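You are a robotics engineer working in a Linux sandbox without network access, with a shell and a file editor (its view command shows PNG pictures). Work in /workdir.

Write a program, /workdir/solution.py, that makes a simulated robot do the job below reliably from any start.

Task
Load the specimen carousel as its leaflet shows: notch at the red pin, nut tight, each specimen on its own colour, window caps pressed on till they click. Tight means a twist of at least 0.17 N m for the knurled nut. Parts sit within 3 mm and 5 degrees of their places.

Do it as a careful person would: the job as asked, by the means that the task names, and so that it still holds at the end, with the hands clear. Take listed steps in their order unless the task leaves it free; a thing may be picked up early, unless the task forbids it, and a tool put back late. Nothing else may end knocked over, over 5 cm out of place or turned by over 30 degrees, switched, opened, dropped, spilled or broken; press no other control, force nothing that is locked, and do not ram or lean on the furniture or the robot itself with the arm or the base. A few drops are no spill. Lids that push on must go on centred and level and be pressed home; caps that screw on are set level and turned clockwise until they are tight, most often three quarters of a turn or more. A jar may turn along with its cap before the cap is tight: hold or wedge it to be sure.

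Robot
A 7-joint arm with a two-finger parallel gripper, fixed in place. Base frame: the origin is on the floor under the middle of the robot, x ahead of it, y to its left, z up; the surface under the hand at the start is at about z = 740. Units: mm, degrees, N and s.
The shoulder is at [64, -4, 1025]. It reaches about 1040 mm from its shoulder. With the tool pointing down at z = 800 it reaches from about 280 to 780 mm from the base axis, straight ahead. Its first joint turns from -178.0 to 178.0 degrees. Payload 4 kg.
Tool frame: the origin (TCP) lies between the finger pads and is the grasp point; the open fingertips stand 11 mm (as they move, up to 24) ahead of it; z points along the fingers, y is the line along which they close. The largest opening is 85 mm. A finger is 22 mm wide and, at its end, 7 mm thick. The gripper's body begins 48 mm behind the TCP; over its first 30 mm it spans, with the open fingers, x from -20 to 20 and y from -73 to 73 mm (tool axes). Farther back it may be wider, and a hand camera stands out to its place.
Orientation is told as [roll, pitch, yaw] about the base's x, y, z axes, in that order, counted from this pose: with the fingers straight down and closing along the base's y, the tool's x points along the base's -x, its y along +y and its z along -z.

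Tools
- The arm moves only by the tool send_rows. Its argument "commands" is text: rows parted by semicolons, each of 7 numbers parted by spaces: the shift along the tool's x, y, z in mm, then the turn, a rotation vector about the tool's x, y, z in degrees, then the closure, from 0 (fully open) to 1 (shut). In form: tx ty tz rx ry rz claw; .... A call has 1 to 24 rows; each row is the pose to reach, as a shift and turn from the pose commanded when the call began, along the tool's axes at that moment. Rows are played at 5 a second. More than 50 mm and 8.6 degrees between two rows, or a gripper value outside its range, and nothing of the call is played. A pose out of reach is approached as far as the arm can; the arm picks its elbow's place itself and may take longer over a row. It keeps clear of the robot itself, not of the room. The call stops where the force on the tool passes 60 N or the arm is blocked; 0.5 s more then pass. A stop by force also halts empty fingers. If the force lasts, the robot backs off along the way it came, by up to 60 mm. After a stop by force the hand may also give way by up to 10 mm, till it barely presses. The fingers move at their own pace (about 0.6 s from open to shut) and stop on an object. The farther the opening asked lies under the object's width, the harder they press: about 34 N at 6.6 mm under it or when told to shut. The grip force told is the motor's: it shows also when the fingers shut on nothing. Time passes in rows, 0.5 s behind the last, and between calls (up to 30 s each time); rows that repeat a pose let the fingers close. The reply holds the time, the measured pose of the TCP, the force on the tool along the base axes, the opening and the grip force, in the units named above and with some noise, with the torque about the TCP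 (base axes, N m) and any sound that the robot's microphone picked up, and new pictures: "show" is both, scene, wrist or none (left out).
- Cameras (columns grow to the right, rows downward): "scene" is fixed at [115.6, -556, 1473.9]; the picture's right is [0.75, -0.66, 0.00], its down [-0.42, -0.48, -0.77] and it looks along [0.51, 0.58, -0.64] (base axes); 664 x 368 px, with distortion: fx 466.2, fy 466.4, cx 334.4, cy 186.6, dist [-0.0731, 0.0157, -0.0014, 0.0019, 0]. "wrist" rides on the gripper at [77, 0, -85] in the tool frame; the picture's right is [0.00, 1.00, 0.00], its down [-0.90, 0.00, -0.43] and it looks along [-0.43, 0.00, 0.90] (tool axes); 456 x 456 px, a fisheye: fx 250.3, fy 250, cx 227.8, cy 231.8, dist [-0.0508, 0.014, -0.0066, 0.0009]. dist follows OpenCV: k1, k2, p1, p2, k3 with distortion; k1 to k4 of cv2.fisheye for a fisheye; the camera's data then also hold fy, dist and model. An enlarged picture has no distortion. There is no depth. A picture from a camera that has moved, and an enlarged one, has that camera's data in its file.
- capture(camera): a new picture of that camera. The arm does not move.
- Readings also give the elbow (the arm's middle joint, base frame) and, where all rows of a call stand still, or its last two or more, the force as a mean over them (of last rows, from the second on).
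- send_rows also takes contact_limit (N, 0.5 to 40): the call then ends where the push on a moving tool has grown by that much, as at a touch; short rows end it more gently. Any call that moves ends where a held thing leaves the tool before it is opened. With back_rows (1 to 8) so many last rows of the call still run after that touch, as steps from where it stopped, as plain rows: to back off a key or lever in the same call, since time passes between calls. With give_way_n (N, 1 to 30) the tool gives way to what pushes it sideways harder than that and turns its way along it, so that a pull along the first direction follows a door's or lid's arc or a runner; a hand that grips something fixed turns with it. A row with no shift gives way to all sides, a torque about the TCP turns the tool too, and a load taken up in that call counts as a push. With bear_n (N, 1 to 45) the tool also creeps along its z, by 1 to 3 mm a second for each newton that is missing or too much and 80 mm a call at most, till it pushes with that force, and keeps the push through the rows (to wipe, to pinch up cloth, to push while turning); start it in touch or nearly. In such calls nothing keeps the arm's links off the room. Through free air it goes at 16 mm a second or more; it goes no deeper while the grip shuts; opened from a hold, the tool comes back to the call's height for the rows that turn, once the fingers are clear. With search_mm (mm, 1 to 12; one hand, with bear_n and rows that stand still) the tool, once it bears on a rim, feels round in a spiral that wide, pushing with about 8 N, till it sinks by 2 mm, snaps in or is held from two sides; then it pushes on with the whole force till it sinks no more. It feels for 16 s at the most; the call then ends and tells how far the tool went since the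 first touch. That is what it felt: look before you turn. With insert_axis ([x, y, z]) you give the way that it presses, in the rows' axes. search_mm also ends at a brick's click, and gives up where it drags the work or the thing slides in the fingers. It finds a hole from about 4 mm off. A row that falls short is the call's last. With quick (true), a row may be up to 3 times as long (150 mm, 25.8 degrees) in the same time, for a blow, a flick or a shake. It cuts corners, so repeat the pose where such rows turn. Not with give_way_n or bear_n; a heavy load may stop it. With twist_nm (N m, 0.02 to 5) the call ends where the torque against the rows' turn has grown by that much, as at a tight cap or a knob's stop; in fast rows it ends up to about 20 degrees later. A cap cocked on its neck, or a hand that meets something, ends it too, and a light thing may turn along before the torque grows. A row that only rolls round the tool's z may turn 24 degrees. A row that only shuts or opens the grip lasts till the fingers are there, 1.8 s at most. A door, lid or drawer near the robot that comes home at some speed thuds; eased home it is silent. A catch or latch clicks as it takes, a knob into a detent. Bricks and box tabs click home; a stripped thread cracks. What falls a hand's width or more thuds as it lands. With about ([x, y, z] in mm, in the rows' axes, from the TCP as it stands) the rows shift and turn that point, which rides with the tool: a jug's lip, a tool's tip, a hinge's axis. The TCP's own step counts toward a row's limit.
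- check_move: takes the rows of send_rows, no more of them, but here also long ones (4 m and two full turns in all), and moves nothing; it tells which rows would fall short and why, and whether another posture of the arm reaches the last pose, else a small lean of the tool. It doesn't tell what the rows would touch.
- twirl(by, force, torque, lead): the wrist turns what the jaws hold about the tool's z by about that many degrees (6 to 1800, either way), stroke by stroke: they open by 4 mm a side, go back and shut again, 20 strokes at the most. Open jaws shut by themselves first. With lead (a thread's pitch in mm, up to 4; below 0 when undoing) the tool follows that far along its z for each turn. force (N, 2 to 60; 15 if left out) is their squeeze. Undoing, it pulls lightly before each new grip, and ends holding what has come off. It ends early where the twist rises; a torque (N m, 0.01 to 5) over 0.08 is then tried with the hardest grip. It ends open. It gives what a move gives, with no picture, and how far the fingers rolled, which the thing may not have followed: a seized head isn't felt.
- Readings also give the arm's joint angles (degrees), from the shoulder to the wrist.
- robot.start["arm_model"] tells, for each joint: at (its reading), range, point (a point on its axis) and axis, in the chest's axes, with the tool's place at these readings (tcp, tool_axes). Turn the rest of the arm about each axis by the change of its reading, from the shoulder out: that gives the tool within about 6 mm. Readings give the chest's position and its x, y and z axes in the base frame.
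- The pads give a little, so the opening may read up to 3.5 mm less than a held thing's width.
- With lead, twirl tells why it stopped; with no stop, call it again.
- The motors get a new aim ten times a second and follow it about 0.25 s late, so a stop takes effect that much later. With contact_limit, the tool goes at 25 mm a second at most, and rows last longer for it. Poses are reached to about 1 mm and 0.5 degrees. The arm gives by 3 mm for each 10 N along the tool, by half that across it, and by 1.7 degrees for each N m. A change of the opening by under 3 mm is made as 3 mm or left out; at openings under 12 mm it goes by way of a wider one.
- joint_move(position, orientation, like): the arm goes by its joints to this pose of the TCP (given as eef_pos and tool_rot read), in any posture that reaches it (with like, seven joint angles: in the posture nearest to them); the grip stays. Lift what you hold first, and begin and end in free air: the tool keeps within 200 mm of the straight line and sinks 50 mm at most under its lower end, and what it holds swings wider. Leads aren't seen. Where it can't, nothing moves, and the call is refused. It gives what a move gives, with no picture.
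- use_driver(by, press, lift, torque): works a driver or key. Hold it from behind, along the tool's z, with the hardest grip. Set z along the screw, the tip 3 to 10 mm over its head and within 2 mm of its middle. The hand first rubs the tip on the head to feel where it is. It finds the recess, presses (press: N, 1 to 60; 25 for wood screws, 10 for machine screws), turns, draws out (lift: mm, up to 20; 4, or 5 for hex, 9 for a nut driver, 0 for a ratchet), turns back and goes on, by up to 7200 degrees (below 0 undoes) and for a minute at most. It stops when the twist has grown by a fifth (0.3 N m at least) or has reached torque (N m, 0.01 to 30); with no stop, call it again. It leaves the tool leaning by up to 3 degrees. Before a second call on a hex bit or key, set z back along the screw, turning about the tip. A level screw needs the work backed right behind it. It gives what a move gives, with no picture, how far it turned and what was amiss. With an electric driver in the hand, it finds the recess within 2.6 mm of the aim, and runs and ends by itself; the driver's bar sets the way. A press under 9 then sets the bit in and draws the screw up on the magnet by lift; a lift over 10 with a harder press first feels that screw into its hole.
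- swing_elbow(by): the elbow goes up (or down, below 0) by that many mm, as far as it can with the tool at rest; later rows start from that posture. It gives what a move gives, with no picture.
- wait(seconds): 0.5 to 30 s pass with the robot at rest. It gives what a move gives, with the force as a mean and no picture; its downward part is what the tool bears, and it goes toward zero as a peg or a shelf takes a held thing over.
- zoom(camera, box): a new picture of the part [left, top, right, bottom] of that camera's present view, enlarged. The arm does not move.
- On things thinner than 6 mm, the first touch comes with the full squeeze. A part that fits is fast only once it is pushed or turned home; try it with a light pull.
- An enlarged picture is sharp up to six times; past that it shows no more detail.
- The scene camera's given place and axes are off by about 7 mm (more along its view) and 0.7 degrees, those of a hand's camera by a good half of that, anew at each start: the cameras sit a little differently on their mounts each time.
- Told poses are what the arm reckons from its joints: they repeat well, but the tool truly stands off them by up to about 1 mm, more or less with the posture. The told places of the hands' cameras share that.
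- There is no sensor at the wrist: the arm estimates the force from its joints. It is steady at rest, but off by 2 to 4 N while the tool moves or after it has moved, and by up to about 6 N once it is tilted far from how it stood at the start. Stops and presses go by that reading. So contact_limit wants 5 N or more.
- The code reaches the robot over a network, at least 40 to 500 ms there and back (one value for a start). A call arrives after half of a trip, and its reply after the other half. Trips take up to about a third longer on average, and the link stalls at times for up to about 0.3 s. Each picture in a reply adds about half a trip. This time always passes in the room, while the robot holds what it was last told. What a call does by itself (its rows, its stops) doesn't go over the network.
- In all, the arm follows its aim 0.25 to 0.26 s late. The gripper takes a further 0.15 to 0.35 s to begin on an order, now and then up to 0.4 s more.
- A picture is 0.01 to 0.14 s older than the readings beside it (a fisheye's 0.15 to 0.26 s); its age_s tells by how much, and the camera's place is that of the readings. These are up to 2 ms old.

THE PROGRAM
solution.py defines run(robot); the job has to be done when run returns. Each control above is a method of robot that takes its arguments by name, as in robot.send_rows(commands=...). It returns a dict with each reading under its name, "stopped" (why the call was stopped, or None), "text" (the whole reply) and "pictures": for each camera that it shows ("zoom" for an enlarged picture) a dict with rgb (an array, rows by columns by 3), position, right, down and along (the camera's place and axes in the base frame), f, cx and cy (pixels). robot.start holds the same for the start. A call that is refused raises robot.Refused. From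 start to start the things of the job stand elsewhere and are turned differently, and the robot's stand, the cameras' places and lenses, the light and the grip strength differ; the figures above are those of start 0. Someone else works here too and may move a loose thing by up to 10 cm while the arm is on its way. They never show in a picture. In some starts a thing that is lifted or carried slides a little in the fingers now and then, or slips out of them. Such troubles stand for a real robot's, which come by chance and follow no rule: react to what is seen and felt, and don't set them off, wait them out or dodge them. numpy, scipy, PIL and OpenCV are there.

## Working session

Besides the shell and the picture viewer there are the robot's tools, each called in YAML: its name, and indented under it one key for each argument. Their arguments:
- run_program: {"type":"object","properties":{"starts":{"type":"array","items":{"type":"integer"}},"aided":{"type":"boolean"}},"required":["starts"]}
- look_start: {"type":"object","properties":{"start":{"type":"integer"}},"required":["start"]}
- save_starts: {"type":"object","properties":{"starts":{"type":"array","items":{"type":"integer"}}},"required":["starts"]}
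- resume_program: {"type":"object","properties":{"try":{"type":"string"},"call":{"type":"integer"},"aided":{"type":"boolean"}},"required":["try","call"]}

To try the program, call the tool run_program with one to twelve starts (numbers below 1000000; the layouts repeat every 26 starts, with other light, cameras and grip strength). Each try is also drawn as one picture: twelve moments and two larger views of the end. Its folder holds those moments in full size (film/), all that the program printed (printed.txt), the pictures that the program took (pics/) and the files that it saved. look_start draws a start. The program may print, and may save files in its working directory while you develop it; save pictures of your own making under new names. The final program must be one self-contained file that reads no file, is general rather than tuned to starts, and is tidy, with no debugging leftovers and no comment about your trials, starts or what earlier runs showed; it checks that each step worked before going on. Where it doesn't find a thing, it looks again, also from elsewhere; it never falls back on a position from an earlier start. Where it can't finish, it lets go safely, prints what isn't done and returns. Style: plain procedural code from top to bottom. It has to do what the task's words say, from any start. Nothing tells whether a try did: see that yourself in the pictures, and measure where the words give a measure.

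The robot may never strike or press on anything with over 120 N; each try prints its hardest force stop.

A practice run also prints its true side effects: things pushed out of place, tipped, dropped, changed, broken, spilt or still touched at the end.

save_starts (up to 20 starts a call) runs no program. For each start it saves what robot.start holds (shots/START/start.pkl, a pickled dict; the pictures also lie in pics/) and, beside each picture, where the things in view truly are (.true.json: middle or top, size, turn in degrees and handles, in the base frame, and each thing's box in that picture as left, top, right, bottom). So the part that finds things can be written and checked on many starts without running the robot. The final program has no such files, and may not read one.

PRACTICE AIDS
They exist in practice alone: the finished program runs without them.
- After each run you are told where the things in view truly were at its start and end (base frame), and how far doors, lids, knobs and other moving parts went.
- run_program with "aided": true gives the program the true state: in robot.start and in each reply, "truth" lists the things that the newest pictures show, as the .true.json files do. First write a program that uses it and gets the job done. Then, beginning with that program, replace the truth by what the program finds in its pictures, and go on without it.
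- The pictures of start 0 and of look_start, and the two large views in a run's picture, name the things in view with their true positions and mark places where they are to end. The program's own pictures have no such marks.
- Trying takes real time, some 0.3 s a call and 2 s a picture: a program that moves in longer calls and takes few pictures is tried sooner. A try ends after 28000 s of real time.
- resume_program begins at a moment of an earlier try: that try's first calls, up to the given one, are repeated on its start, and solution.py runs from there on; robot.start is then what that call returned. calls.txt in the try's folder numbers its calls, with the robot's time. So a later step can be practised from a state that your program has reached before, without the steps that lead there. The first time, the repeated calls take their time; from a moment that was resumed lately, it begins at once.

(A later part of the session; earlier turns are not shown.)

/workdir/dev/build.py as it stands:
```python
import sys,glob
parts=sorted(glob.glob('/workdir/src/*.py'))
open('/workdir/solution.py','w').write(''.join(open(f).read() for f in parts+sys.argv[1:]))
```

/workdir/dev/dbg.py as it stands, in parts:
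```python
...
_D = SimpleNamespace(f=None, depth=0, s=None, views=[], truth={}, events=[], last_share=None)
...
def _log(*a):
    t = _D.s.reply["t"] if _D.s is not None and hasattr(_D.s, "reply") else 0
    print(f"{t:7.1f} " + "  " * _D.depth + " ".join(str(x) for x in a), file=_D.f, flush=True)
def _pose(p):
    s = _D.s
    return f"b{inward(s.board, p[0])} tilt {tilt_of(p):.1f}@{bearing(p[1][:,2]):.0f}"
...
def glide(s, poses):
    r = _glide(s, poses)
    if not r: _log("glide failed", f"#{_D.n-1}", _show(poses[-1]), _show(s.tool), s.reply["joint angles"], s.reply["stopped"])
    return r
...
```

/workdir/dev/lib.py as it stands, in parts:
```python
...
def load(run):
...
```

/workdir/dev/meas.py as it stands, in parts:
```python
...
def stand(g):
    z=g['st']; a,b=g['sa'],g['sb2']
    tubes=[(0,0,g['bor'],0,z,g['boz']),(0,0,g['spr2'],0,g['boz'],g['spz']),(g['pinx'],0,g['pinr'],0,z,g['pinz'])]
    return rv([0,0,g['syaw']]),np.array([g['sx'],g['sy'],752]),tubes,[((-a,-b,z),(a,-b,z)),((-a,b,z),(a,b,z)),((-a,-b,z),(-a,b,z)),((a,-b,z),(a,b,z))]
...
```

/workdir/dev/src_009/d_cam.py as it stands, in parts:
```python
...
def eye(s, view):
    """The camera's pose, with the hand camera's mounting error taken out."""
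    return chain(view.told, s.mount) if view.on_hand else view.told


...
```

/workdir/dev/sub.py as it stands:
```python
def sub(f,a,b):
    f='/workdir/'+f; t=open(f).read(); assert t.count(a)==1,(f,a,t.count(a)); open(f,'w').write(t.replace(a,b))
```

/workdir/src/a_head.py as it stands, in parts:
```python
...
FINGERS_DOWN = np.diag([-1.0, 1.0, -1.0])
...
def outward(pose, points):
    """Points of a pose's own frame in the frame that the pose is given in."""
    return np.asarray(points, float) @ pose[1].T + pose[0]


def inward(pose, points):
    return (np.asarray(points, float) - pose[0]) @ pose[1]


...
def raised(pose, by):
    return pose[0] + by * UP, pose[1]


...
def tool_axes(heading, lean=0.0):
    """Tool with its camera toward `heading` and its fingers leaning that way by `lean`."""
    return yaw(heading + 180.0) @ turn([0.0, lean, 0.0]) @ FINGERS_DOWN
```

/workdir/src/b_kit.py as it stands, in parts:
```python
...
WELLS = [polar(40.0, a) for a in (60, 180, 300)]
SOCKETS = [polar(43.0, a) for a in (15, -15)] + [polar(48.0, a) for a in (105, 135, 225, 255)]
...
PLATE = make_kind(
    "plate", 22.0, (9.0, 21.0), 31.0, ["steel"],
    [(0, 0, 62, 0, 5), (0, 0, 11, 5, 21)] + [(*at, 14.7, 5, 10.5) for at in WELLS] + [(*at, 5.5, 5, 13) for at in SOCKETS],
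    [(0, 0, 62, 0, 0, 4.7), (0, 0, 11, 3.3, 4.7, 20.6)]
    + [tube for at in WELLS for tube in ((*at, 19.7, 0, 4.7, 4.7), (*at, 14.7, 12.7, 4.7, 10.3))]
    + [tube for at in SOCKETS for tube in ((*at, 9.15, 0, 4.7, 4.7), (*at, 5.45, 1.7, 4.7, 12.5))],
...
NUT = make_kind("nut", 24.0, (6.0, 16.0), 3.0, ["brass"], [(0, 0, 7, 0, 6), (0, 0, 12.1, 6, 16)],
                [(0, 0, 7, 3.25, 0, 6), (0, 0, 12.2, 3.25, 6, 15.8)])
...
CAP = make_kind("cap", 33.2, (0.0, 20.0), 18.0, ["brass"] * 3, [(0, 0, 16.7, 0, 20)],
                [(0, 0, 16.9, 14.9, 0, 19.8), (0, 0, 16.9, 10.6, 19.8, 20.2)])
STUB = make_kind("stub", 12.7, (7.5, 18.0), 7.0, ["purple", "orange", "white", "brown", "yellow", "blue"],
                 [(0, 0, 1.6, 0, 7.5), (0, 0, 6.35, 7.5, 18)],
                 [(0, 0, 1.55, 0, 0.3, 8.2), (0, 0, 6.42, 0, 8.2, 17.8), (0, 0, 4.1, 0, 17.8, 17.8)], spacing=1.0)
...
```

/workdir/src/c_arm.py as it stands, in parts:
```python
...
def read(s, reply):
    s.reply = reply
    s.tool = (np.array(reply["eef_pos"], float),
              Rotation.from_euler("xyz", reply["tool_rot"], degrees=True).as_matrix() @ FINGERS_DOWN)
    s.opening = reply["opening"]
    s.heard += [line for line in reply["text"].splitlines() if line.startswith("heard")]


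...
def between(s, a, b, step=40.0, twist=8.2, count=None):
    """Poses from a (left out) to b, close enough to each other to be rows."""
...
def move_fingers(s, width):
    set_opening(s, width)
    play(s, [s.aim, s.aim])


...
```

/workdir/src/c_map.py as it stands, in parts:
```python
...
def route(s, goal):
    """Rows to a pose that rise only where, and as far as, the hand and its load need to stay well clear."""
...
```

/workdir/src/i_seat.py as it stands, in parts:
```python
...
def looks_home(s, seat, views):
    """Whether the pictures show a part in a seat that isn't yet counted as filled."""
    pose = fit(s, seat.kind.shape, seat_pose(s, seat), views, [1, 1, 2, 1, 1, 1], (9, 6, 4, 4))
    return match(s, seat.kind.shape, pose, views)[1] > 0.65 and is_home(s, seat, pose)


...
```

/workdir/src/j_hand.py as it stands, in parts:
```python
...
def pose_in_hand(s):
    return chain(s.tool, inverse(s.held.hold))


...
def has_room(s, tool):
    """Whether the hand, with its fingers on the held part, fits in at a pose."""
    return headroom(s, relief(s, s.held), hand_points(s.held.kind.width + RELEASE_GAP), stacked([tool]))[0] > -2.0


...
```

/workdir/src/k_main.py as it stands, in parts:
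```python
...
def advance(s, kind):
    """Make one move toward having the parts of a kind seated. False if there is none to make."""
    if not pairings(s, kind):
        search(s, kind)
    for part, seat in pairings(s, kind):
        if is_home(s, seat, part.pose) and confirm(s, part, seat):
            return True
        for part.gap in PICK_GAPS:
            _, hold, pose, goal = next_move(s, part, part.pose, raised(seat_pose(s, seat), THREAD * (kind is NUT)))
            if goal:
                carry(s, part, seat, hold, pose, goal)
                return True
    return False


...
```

```bash
cd /workdir && cat > dev/inject.py <<'E'

# ---- practice only: drop parts near the carousel on purpose to exercise the recovery
_travel = travel
_I = SimpleNamespace(rng=None, count=0)
_CHANCE = {"plate": 0.0, "nut": 0.4, "mount": 0.25, "cap": 0.25, "stub": 0.35}
def travel(s, goal):
    if _I.rng is None: _I.rng = np.random.default_rng(int(abs(s.robot.start["pictures"]["wrist"]["rgb"].sum())))
    far = lambda p: np.linalg.norm((p[0] - s.stand[0])[:2])
    if s.held and far(goal) < 70 and far(s.aim) > 70 and _I.rng.random() < _CHANCE[s.held.kind.name] and _I.count < 6:
        _I.count += 1
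        rows = route(s, goal)
        fine = [r for a, b in zip([s.aim] + rows, rows) for r in between(s, a, b, 6.0)]
        k = _I.rng.choice([i for i, r in enumerate(fine) if far(r) < 95])
        j = min(range(len(rows)), key=lambda i: np.linalg.norm(rows[i][0] - fine[k][0]))
        glide(s, rows[:j] + [fine[k]] * 2)
        _log("INJECT", _pose(pose_in_hand(s))); _D.events.append(f"{s.reply['t']:.0f}:INJECT({s.held.kind.name} R{far(s.tool):.0f})")
        move_fingers(s, s.held.kind.width + 8); glide(s, [raised(s.aim, 12), raised(s.aim, 24)]); move_fingers(s, 0.0)
        return False
    return _travel(s, goal)
E
python - <<'E'
exec(open('/workdir/dev/sub.py').read())
sub('src/k_main.py','''        for part.gap in PICK_GAPS:
''','''        for gap in PICK_GAPS:
            part.gap = gap
''')
E
cat > dev/ev.sh <<'E'
#!/bin/bash
# ev.sh run t0 t1 : condensed trace
grep -E "plan |inspect\)|find_again |comb |survey  |left the tool|glide failed|has_room.*False|set_aside|heard: thud|INJECT|SLID|False \(|nudge|search_mm|Error|looks_home.*False" /workdir/runs/$1/trace.txt | grep -v "= None (find_again\|= None (comb\|= None (set_aside\|= None (inspect" | sed -e 's/  */ /g' -e 's/; the commanded.*//' -e 's/survey .*/survey/' -e 's/comb .*/comb/' | awk -v a=${2:-0} -v b=${3:-99999} '$1>=a && $1<=b' | cut -c1-${4:-210}
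E
chmod +x dev/ev.sh
python dev/build.py dev/dbg.py dev/inject.py && cat > dev/t_route.py <<'E'
exec(open('/workdir/dev/lib.py').read())
s=load('011_start0'); s.claw=1.0; s.opening=12
mk=lambda k,at:SimpleNamespace(kind=k,pose=(outward(s.carousel,at),np.eye(3)),seated=True)
s.parts=[mk(PLATE,[0,0,0]),mk(NUT,[0,0,21])]+[mk(CAP,[*w,5]) for w in WELLS]
s.held=SimpleNamespace(kind=STUB,hold=(np.array([0,0,36.]),FINGERS_DOWN),pose=(np.zeros(3),np.eye(3)))
s.aim=(outward(s.board,[-60,-200,66]),tool_axes(0))
for k in (0,2,3,5):
    g=(outward(s.carousel,[*SOCKETS[k],6+36+19]),tool_axes(40)); t=time.time(); r=route(s,g); print(round(time.time()-t,2),[tuple(inward(s.board,p[0]).round().astype(int).tolist()) for p in r])
E
python dev/t_route.py
```

```text
0.08 [(-60, -200, 66), (-60, -200, 66), (-42, -184, 68), (-25, -168, 69), (-7, -152, 71), (10, -136, 73), (28, -120, 75), (47, -103, 77), (53, -82, 86), (50, -59, 99), (47, -36, 101), (44, -12, 103), (41, 11, 96), (41, 11, 89), (41, 11, 89)]
0.06 [(-60, -200, 66), (-60, -200, 66), (-68, -175, 67), (-75, -154, 68), (-83, -129, 69), (-90, -104, 71), (-97, -83, 72), (-105, -58, 73), (-113, -34, 74), (-120, -12, 75), (-128, 12, 76), (-134, 36, 78), (-112, 38, 80), (-86, 40, 82), (-60, 43, 88), (-38, 44, 91), (-12, 47, 93), (-12, 47, 89), (-12, 47, 89)]
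0.06 [(-60, -200, 66), (-60, -200, 66), (-67, -177, 67), (-75, -153, 68), (-82, -130, 69), (-91, -103, 71), (-98, -80, 72), (-106, -57, 73), (-113, -33, 74), (-120, -10, 75), (-128, 13, 76), (-135, 36, 77), (-107, 36, 81), (-83, 35, 86), (-58, 35, 92), (-34, 34, 95), (-34, 34, 89), (-34, 34, 89)]
0.06 [(-60, -200, 66), (-60, -200, 66), (-51, -180, 72), (-42, -158, 78), (-37, -136, 80), (-31, -114, 82), (-25, -92, 84), (-19, -68, 91), (-13, -46, 93), (-13, -46, 89), (-13, -46, 89)]
```

run_program:
  starts: [2,4,8,35]
  aided: true

```text
start 2: the program ran to its end; ended at 1649 s after 655 calls; force stops 0; side effects: none; picture: runs/012_start2/film.png
truly, at the start (base frame, mm): carousel plate middle [704.0, 215.0, 762.0], turned -65.0 degrees; polished mount middle [577.0, 190.0, 761.0], turned -90.0 degrees; polished mount middle [520.0, 140.0, 761.0], turned 77.0 degrees; polished mount middle [577.0, 255.0, 761.0], turned -90.0 degrees; tall stub middle [477.0, -248.0, 749.0], turned 70.0 degrees; tall stub middle [809.0, -121.0, 749.0], turned 68.0 degrees; tall stub middle [583.0, -186.0, 761.0], turned 106.0 degrees; tall stub middle [597.0, -244.0, 761.0], turned -149.0 degrees; tall stub middle [468.0, -191.0, 749.0], turned -3.0 degrees; tall stub middle [667.0, 92.0, 761.0], turned -135.0 degrees; knurled nut middle [758.0, 99.0, 760.0], turned -135.0 degrees; window cap middle [770.0, -50.0, 762.0], turned 155.0 degrees; window cap middle [727.0, -185.0, 762.0], turned -90.0 degrees; window cap middle [774.0, -239.0, 762.0], turned -104.0 degrees
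truly, at the end (base frame, mm): carousel plate middle [653.0, 0.0, 790.0], turned -91.0 degrees; polished mount middle [613.0, 0.0, 794.0], turned -103.0 degrees; polished mount middle [673.0, -36.0, 794.0], turned 55.0 degrees; polished mount middle [674.0, 34.0, 794.0], turned -111.0 degrees; tall stub middle [477.0, -248.0, 749.0], turned 70.0 degrees; tall stub middle [809.0, -121.0, 749.0], turned 68.0 degrees; tall stub middle [583.0, -186.0, 761.0], turned 106.0 degrees; tall stub middle [597.0, -244.0, 761.0], turned -149.0 degrees; tall stub middle [468.0, -191.0, 749.0], turned -3.0 degrees; tall stub middle [667.0, 92.0, 761.0], turned -135.0 degrees; knurled nut middle [653.0, -1.0, 809.0], turned 132.0 degrees; window cap middle [673.0, 34.0, 795.0], turned -101.0 degrees; window cap middle [613.0, 0.0, 795.0], turned -121.0 degrees; window cap middle [710.0, -112.0, 762.0], turned 167.0 degrees; loading stand middle [653.0, -1.0, 781.0], turned -90.0 degrees; carousel kit board middle [652.0, 0.0, 750.0], turned -90.0 degrees
Not done: a cap is not in its seat, and the steps after it are left out
t=1649 203:INJECT(nut R16); 207:put(nut); 391:find_again(nut); 432:find_again(nut); 748:INJECT(mount R84); 752:put(mount); 807:find_again(mount); 878:find_again(mount); 943:find_again(mount); 1078:INJECT(cap R69); 1082:put(cap); 1412:find_again(cap)

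start 4: the program ran to its end; ended at 1370 s after 601 calls; force stops 0; side effects: none; picture: runs/012_start4/film.png
truly, at the start (base frame, mm): carousel plate middle [704.0, 165.0, 762.0], turned -65.0 degrees; polished mount middle [528.0, 80.0, 761.0], turned 153.0 degrees; polished mount middle [500.0, 128.0, 749.0], turned 49.0 degrees; polished mount middle [577.0, 205.0, 761.0], turned -90.0 degrees; tall stub middle [631.0, -400.0, 749.0], turned -46.0 degrees; tall stub middle [736.0, -133.0, 761.0], turned 27.0 degrees; tall stub middle [506.0, -331.0, 749.0], turned -46.0 degrees; tall stub middle [586.0, -303.0, 761.0], turned 97.0 degrees; tall stub middle [525.0, -369.0, 749.0], turned 80.0 degrees; tall stub middle [658.0, -159.0, 761.0], turned -54.0 degrees; knurled nut middle [660.0, 53.0, 760.0], turned 124.0 degrees; window cap middle [772.0, -179.0, 762.0], turned 38.0 degrees; window cap middle [770.0, -296.0, 762.0], turned 119.0 degrees; window cap middle [739.0, -379.0, 750.0], turned -11.0 degrees; loading stand middle [652.0, -50.0, 781.0], turned -90.0 degrees; carousel kit board middle [652.0, -50.0, 750.0], turned -90.0 degrees
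truly, at the end (base frame, mm): carousel plate middle [652.0, -51.0, 790.0], turned -90.0 degrees; polished mount middle [612.0, -51.0, 794.0], turned 127.0 degrees; polished mount middle [672.0, -86.0, 794.0], turned 13.0 degrees; polished mount middle [672.0, -16.0, 794.0], turned -106.0 degrees; tall stub middle [619.0, -85.0, 795.0], turned 143.0 degrees; tall stub middle [640.0, -98.0, 795.0], turned 36.0 degrees; tall stub middle [694.0, -62.0, 795.0], turned 19.0 degrees; tall stub middle [694.0, -40.0, 795.0], turned 86.0 degrees; tall stub middle [639.0, 119.0, 758.0], turned -1.0 degrees; tall stub middle [618.0, -17.0, 795.0], turned 19.0 degrees; knurled nut middle [652.0, -51.0, 809.0], turned 97.0 degrees; window cap middle [672.0, -16.0, 795.0], turned 80.0 degrees; window cap middle [672.0, -86.0, 795.0], turned 119.0 degrees; window cap middle [618.0, -149.0, 766.0], turned -104.0 degrees; loading stand middle [652.0, -51.0, 781.0], turned -90.0 degrees; carousel kit board middle [652.0, -50.0, 750.0], turned -90.0 degrees
Not done: a stub is not in its seat, and the steps after it are left out
t=1370 540:row 4: left ; 540:pick(cap); 564:find_again(cap); 622:INJECT(cap R91); 626:put(cap); 676:find_again(cap); 711:row 4: left ; 760:find_again(cap); 769:row 4: left ; 769:pick(cap); 792:find_again(cap); 920:INJECT(stub R59); 924:put(stub); 980:find_again(stub); 987:heard: pop; 1027:INJECT(stub R55); 1031:put(stub); 1078:find_again(stub); 1163:find_again(stub); 1204:slid(stub); 1214:search(stub); 1224:looks_home(stub); 1224:confirm(stub stub); 1272:find_again(stub)

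start 8: the program did not end by itself; ended at 1214 s after 517 calls; force stops 0; side effects: none; picture: runs/012_start8/film.png
truly, at the start (base frame, mm): carousel plate middle [704.0, 215.0, 762.0], turned -65.0 degrees; polished mount middle [577.0, 190.0, 761.0], turned -90.0 degrees; polished mount middle [577.0, 125.0, 761.0], turned -90.0 degrees; polished mount middle [500.0, 277.0, 749.0], turned -145.0 degrees; tall stub middle [623.0, -327.0, 749.0], turned 117.0 degrees; tall stub middle [683.0, -66.0, 761.0], turned -111.0 degrees; tall stub middle [552.0, -277.0, 761.0], turned 102.0 degrees; tall stub middle [598.0, -267.0, 761.0], turned -10.0 degrees; tall stub middle [603.0, -231.0, 761.0], turned 164.0 degrees; tall stub middle [777.0, -35.0, 761.0], turned -56.0 degrees; knurled nut middle [702.0, 89.0, 760.0], turned 160.0 degrees; window cap middle [727.0, -115.0, 762.0], turned -90.0 degrees; window cap middle [752.0, -185.0, 762.0], turned -21.0 degrees; window cap middle [744.0, -324.0, 756.0], turned 154.0 degrees; loading stand middle [652.0, 0.0, 781.0], turned -90.0 degrees
truly, at the end (base frame, mm): carousel plate middle [653.0, 0.0, 790.0], turned -91.0 degrees; polished mount middle [613.0, 0.0, 794.0], turned -110.0 degrees; polished mount middle [672.0, -35.0, 794.0], turned -108.0 degrees; polished mount middle [673.0, 35.0, 794.0], turned -145.0 degrees; tall stub middle [623.0, -327.0, 749.0], turned 117.0 degrees; tall stub middle [683.0, -66.0, 761.0], turned -111.0 degrees; tall stub middle [552.0, -277.0, 761.0], turned 101.0 degrees; tall stub middle [598.0, -267.0, 761.0], turned -11.0 degrees; tall stub middle [603.0, -231.0, 761.0], turned 164.0 degrees; tall stub middle [777.0, -35.0, 761.0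], turned -56.0 degrees; knurled nut middle [652.0, 0.0, 809.0], turned 127.0 degrees; window cap middle [713.0, -100.0, 762.0], turned 136.0 degrees; window cap middle [672.0, -35.0, 795.0], turned 65.0 degrees; window cap middle [673.0, 35.0, 795.0], turned 154.0 degrees; loading stand middle [652.0, 0.0, 781.0], turned -91.0 degrees; carousel kit board middle [652.0, 0.0, 750.0], turned -90.0 degrees

start 35: the program ran to its end; ended at 1400 s after 571 calls; force stops 0; side effects: none; picture: runs/012_start35/film.png
truly, at the start (base frame, mm): carousel plate middle [704.0, 215.0, 762.0], turned -65.0 degrees; polished mount middle [502.0, 224.0, 749.0], turned 10.0 degrees; polished mount middle [577.0, 125.0, 761.0], turned -90.0 degrees; polished mount middle [577.0, 255.0, 761.0], turned -90.0 degrees; tall stub middle [469.0, -199.0, 746.0], turned 57.0 degrees; tall stub middle [658.0, -97.0, 761.0], turned -41.0 degrees; tall stub middle [532.0, -283.0, 761.0], turned -146.0 degrees; tall stub middle [479.0, -222.0, 749.0], turned -1.0 degrees; tall stub middle [633.0, -220.0, 761.0], turned -11.0 degrees; tall stub middle [797.0, 108.0, 749.0], turned -127.0 degrees; knurled nut middle [665.0, 95.0, 760.0], turned 93.0 degrees; window cap middle [751.0, -42.0, 762.0], turned -169.0 degrees; window cap middle [727.0, -185.0, 762.0], turned -90.0 degrees; window cap middle [716.0, -255.0, 762.0], turned -27.0 degrees
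truly, at the end (base frame, mm): carousel plate middle [653.0, 0.0, 790.0], turned -90.0 degrees; polished mount middle [612.0, 0.0, 794.0], turned -1.0 degrees; polished mount middle [672.0, -35.0, 794.0], turned -110.0 degrees; polished mount middle [673.0, 34.0, 794.0], turned -86.0 degrees; tall stub middle [503.0, -210.0, 746.0], turned -62.0 degrees; tall stub middle [640.0, -46.0, 795.0], turned 114.0 degrees; tall stub middle [695.0, -11.0, 795.0], turned 3.0 degrees; tall stub middle [695.0, 11.0, 795.0], turned 18.0 degrees; tall stub middle [641.0, 46.0, 795.0], turned -130.0 degrees; tall stub middle [619.0, 34.0, 795.0], turned -91.0 degrees; knurled nut middle [653.0, 0.0, 809.0], turned -113.0 degrees; window cap middle [673.0, 35.0, 795.0], turned 121.0 degrees; window cap middle [673.0, -35.0, 795.0], turned -5.0 degrees; window cap middle [613.0, 0.0, 795.0], turned 38.0 degrees; loading stand middle [653.0, 0.0, 781.0], turned -90.0 degrees; carousel kit board middle [652.0, 0.0, 750.0], turned -90.0 degrees
Not done: a stub is not in its seat, and the steps after it are left out
t=1400 161:pick(plate); 198:find_again(plate); 212:slid(plate); 561:INJECT(mount R76); 565:put(mount); 605:find_again(mount); 669:row 4: left ; 756:row 4: left ; 813:has_room(stub); 813:put(stub); 825:set_aside(); 850:find_again(stub); 901:row 14: left; 901:put(stub); 945:find_again(stub); 993:row 6: left ; 993:put(stub); 1047:find_again(stub); 1096:find_again(stub); 1168:row 4: left ; 1168:pick(stub); 1229:find_again(stub); 1301:find_again(stub)
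```

```bash
cd /workdir; dev/ev.sh 012_start2 195 2000 170; echo ======; dev/ev.sh 012_start8 400 2000 170; tail -3 runs/012_start8/trace.txt | cut -c1-200; cat runs/012_start8/printed.txt | tail
```

```text
 202.7 INJECT b[10.4 11.7 73.1] tilt 0.3@0
 206.8 = False (put) 
 206.8 find_again <nut brass 0.09 b[10.2 11.7 96.6] tilt 0.3@0 err[ -4. -11.4 57.6] ttilt 58> False
 212.4 survey
 261.4 survey
 344.9 comb
 390.6 = <nut brass 0.11 b[11.9 15.3 43.2] tilt 58.5@67 err[ 0.3 -1.5 0.4] ttilt 58> (inspect) 
 390.6 plan 13.0 goal(final=False entry=0.0 drop=0 b[ 60. 200. 0.] tilt 0.0@166) pitch 60 inhand [-5. 0. 18.7] j [ 2. 52. 0. 68. -1. 59. 66.] [ 18. 59. 0. 114. -4. -52. 1
 424.4 find_again <nut brass 0.11 b[ 60. 200. 0.] tilt 0.0@166 err[-0.6 -1.3 -0. ] ttilt 0> True
 432.3 = <nut brass 0.13 b[ 60.7 199.9 -0. ] tilt 0.0@156 err[ 0. -1.4 -0. ] ttilt 0> (inspect) 
 432.3 plan 1.1 goal(final=True entry=3.0 drop=0.0 b[-0.2 0.7 56.1] tilt 0.0@-175) pitch 0 inhand [ 0. 0. 16.7] j [17. 67. 0. 42. 0. 71. -2.] [-0. 49. 0. 70. -0. 61. -1.]
 670.2 plan 2.7 goal(final=True entry=5.5 drop=0.0 b[20.3 34.7 33.1] tilt 0.0@178) pitch 0 inhand [ 0. 0. 23.6] j [26. 51. 0. 77. 0. 52. -1.] [ 3. 53. 0. 65. 0. 62. 1.]
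 701.1 plan 2.7 goal(final=True entry=5.5 drop=0.0 b[ 19.4 -34.5 33. ] tilt 0.0@168) pitch 0 inhand [ 0. 0. 23.6] j [17. 42. 0. 99. 0. 39. -2.] [-3. 53. 0. 65. 0. 62. -2.
 732.5 plan 2.7 goal(final=True entry=5.5 drop=0.0 b[-39.8 1. 33. ] tilt 0.0@166) pitch 0 inhand [ 0. 0. 23.6] j [20. 49. 0. 83. 0. 48. -0.] [-0. 46. 0. 81. 0. 53. -1.]
 747.8 INJECT b[-76.5 36.2 48.8] tilt 0.1@94
 751.9 = False (put) 
 751.9 find_again <mount black 0.10 b[-76.7 36.8 72.1] tilt 0.0@0 err[52.1 -0. 69.1] ttilt 89> False
 758.3 survey
 807.4 = <mount black 0.09 b[-137.7 35.5 12.5] tilt 90.0@-1 err[ 0.2 -1.3 0.5] ttilt 89> (inspect) 
 807.4 plan 21.1 goal(final=False entry=0.0 drop=0 b[-213.4 -8.9 0.5] tilt 90.0@100) pitch 90 inhand [-0. 0. 20.6] j [ 4. 41. 0. 102. -1. 37. -4.] [ -0. 36. 0. 119. -0. 2
 857.3 find_again <mount black 0.09 b[-213.4 -8.9 0.5] tilt 90.0@100 err[-1.3 -1.3 0.5] ttilt 90> True
 878.2 = <mount black 0.11 b[-212.4 -8.7 0.5] tilt 90.0@100 err[-0.2 -1.2 0.5] ttilt 90> (inspect) 
 878.2 plan 16.3 goal(final=False entry=0.0 drop=3 b[ 20. 200. 3.] tilt 0.0@166) pitch 60 inhand [-2.5 -0. 20.6] j [ 25. 43. 0. 118. 50. 39. 30.] [ 16. 58. 0. 121. 3. -60
 934.9 find_again <mount black 0.11 b[ 20. 200. 0.] tilt 0.0@166 err[ 0.4 -1.1 -0. ] ttilt 0> True
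 943.2 = <mount black 0.16 b[ 19.7 199.7 -0. ] tilt 0.0@35 err[ 0.1 -1.4 -0. ] ttilt 0> (inspect) 
 943.2 plan 2.7 goal(final=True entry=5.5 drop=0.0 b[-39.8 1. 33. ] tilt 0.0@166) pitch 0 inhand [ 0. 0. 23.6] j [18. 60. 0. 57. 0. 63. 2.] [-0. 46. 0. 81. 0. 53. -1.]
 974.4 plan 2.5 goal(final=True entry=18.0 drop=0.0 b[20.3 34.8 33.1] tilt 0.0@168) pitch 0 inhand [ 2.5 -0. 22. ] j [-4. 72. 0. 29. 0. 79. -1.] [ 3. 53. 0. 65. 0. 62. 96
 1009.7 glide failed #383 ([674.3 32.8 873.6] lean 0) ([673.6 32.8 853.7] lean 0) [-17.6, 61.8, -54.2, 61.0, 47.1, 77.6, 30.0] None
 1018.5 plan 1.5 goal(final=True entry=18.0 drop=0.0 b[-40. 0.8 33. ] tilt 0.0@171) pitch 0 inhand [ 0. 0. 22.] j [-16. 68. 0. 38. 0. 74. 1.] [ -0. 46. 0. 81. 0. 53. -46.
 1053.3 glide failed #404 ([613.6 1.1 873.6] lean 0) ([612.5 -0.7 855.6] lean 0) [-23.1, 51.2, -44.8, 78.3, 36.9, 65.4, -26.5] None
 1062.2 plan 4.5 goal(final=True entry=18.0 drop=0.0 b[ 19.8 -34.6 33. ] tilt 0.0@172) pitch 10 inhand [ 0. 0. 23.] j [-19. 69. 0. 37. 0. 64. -2.] [ -1. 47. 0. 80. 6. 44.
 1077.5 INJECT b[ 34.3 -63. 69.5] tilt 0.2@1
 1081.7 = False (put) 
 1081.7 find_again <cap brass 0.09 b[ 34.4 -62.4 93.7] tilt 0.3@19 err[-23. 47.5 93.7] ttilt 180> False
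 1090.8 survey
 1155.4 survey
 1231.0 comb
 1301.2 = <cap brass 0.15 b[19.8 34.8 32.6] tilt 1.5@7 err[-0.1 -1.3 -0.4] ttilt 0> (inspect) 
 1330.8 survey
 1412.2 survey
 1485.2 comb
 1559.8 = <cap brass 0.27 b[19.7 34.5 32. ] tilt 167.4@-136 err[ -2. -3.2 -20.7] ttilt 0> (inspect) 
 1559.8 survey
======
 435.9 plan 2.8 goal(final=True entry=5.5 drop=0.0 b[19.4 34.8 33.1] tilt 0.0@171) pitch 0 inhand [ 0. 0. 23.6] j [ 32. 47. 0. 90. 0. 43. -27.] [ 3. 53. 0. 65. 0. 62. 1.]
 468.4 plan 2.7 goal(final=True entry=5.5 drop=0.0 b[ 18.6 -34.3 33.1] tilt 0.0@-175) pitch 0 inhand [ 0. 0. 23.6] j [14. 47. 0. 87. -0. 46. 1.] [-3. 53. 0. 65. -0. 62. -
 483.5 INJECT b[ 18.7 -34.1 74.8] tilt 0.3@129
 487.8 = False (put) 
 487.8 find_again <mount green 0.20 b[ 18.6 -33.6 99.1] tilt 0.4@118 err[ 0.3 2.7 66.1] ttilt 0> False
 493.6 = <mount green 0.14 b[ 19.1 -34.4 33.2] tilt 0.1@143 err[0.8 1.9 0.2] ttilt 0> (inspect) 
 493.6 survey
 520.9 = <mount green 0.12 b[ 18.5 -34.5 32.3] tilt 0.3@30 err[ 0.2 1.7 -0.7] ttilt 0> (inspect) 
 529.5 plan 2.7 goal(final=True entry=5.5 drop=0.0 b[-40.9 1. 33.1] tilt 0.0@153) pitch 0 inhand [ 0. 0. 23.6] j [20. 49. 0. 83. 0. 48. -0.] [ 0. 46. 0. 81. 0. 53. -1.]
 561.2 plan 2.3 goal(final=True entry=18.0 drop=0.0 b[19.3 34.9 33. ] tilt 0.0@154) pitch 0 inhand [-2.5 0. 22. ] j [-10. 66. 0. 44. 0. 70. -0.] [ 3. 53. 0. 65. 0. 62. -8
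 575.7 INJECT b[ 47.8 -44.4 65.4] tilt 0.2@-43
 580.0 = False (put) 
 580.0 find_again <cap brass 0.18 b[ 47.2 -43.8 89.1] tilt 0.1@-43 err[-12.1 57.4 89.1] ttilt 180> False
 587.1 survey
 615.6 = <stub blue 0.21 b[ 29.5 -65.5 0. ] tilt 0.0@-162 err[ 0.2 1.7 -0. ] ttilt 0> (inspect) 
 650.2 survey
 757.1 comb
 757.1 survey
 837.7 plan 2.2 goal(final=True entry=18.0 drop=0.0 b[ 18.4 -34.3 33. ] tilt 0.0@154) pitch 0 inhand [ 0. 0. 22.] j [-15. 74. 0. 24. 0. 82. -0.] [-3. 53. 0. 65. 0. 61. 72
 872.4 #351 send_rows {} p [672.4, -33.1, 848.2] F [0.0, 1.9, 0.3] open 22.5 q [12, 54, 34, 64, -29, 70, -40] stopped in row 4: the held thing left the tool
 873.8 glide failed #351 ([672.2 -33.9 874.5] lean 0) ([672.4 -33.1 848.2] lean 0) [11.9, 53.8, 33.8, 64.4, -28.6, 69.6, -40.5] stopped in row 4: the held thing left the 
 881.8 plan 12.2 goal(final=False entry=0.0 drop=0 b[ 20. 200. 0.] tilt 0.0@-100) pitch 45 inhand [-5. 0. 21.] j [-18. 76. 0. 25. 18. 73. -77.] [ 28. 50. 0. 109. -44. -28
 904.8 hold shift [2.65, -0.55, 2.34] turn [-0.5 18.2 -0.4] share 0.95 err[ 2.3 4. -0.7] ttilt 2 SLID
 911.6 find_again <cap brass 0.16 b[ 20. 200. 0.] tilt 0.0@-100 err[2.7 2.2 0. ] ttilt 0> True
 918.0 = <cap brass 0.23 b[ 16.2 199.7 -0. ] tilt 0.0@12 err[-1.1 1.9 -0. ] ttilt 0> (inspect) 
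 918.0 plan 2.2 goal(final=True entry=18.0 drop=0.0 b[19.3 35.2 33. ] tilt 0.0@149) pitch 0 inhand [ 2.5 -0. 22. ] j [18. 59. 0. 59. -0. 62. 2.] [ 4. 53. 0. 65. 0. 61. -6
 953.8 #390 send_rows {} p [672.3, 36.7, 847.6] F [-1.0, 0.6, -0.2] open 21.6 q [5, 51, 3, 64, -3, 65, 58] stopped in row 4: the held thing left the tool
 955.0 glide failed #390 ([673.8 36.2 874.5] lean 0) ([672.3 36.7 847.6] lean 0) [4.7, 51.1, 3.1, 63.6, -2.7, 65.3, 57.8] stopped in row 4: the held thing left the tool
 963.8 survey
 1026.2 glide failed #430 ([683. 313.6 823.3] lean 0) ([671.1 290.6 820.3] lean 13) [175.4, -79.5, 95.5, 55.6, 70.2, 81.6, -3.4] None
 1027.1 glide failed #431 ([ 671.1 290.6 1040. ] lean 13) ([671.8 289.2 833.6] lean 13) [175.5, -78.4, 95.2, 54.7, 69.5, 82.7, -2.9] None
 1181.4 comb
 [730.4  14.7 752. ]
 [730.4  27.7 752. ]] [v512 v514 v517]
 1181.4   inspect  [cap] [660.1 -42.5 782.5]
```

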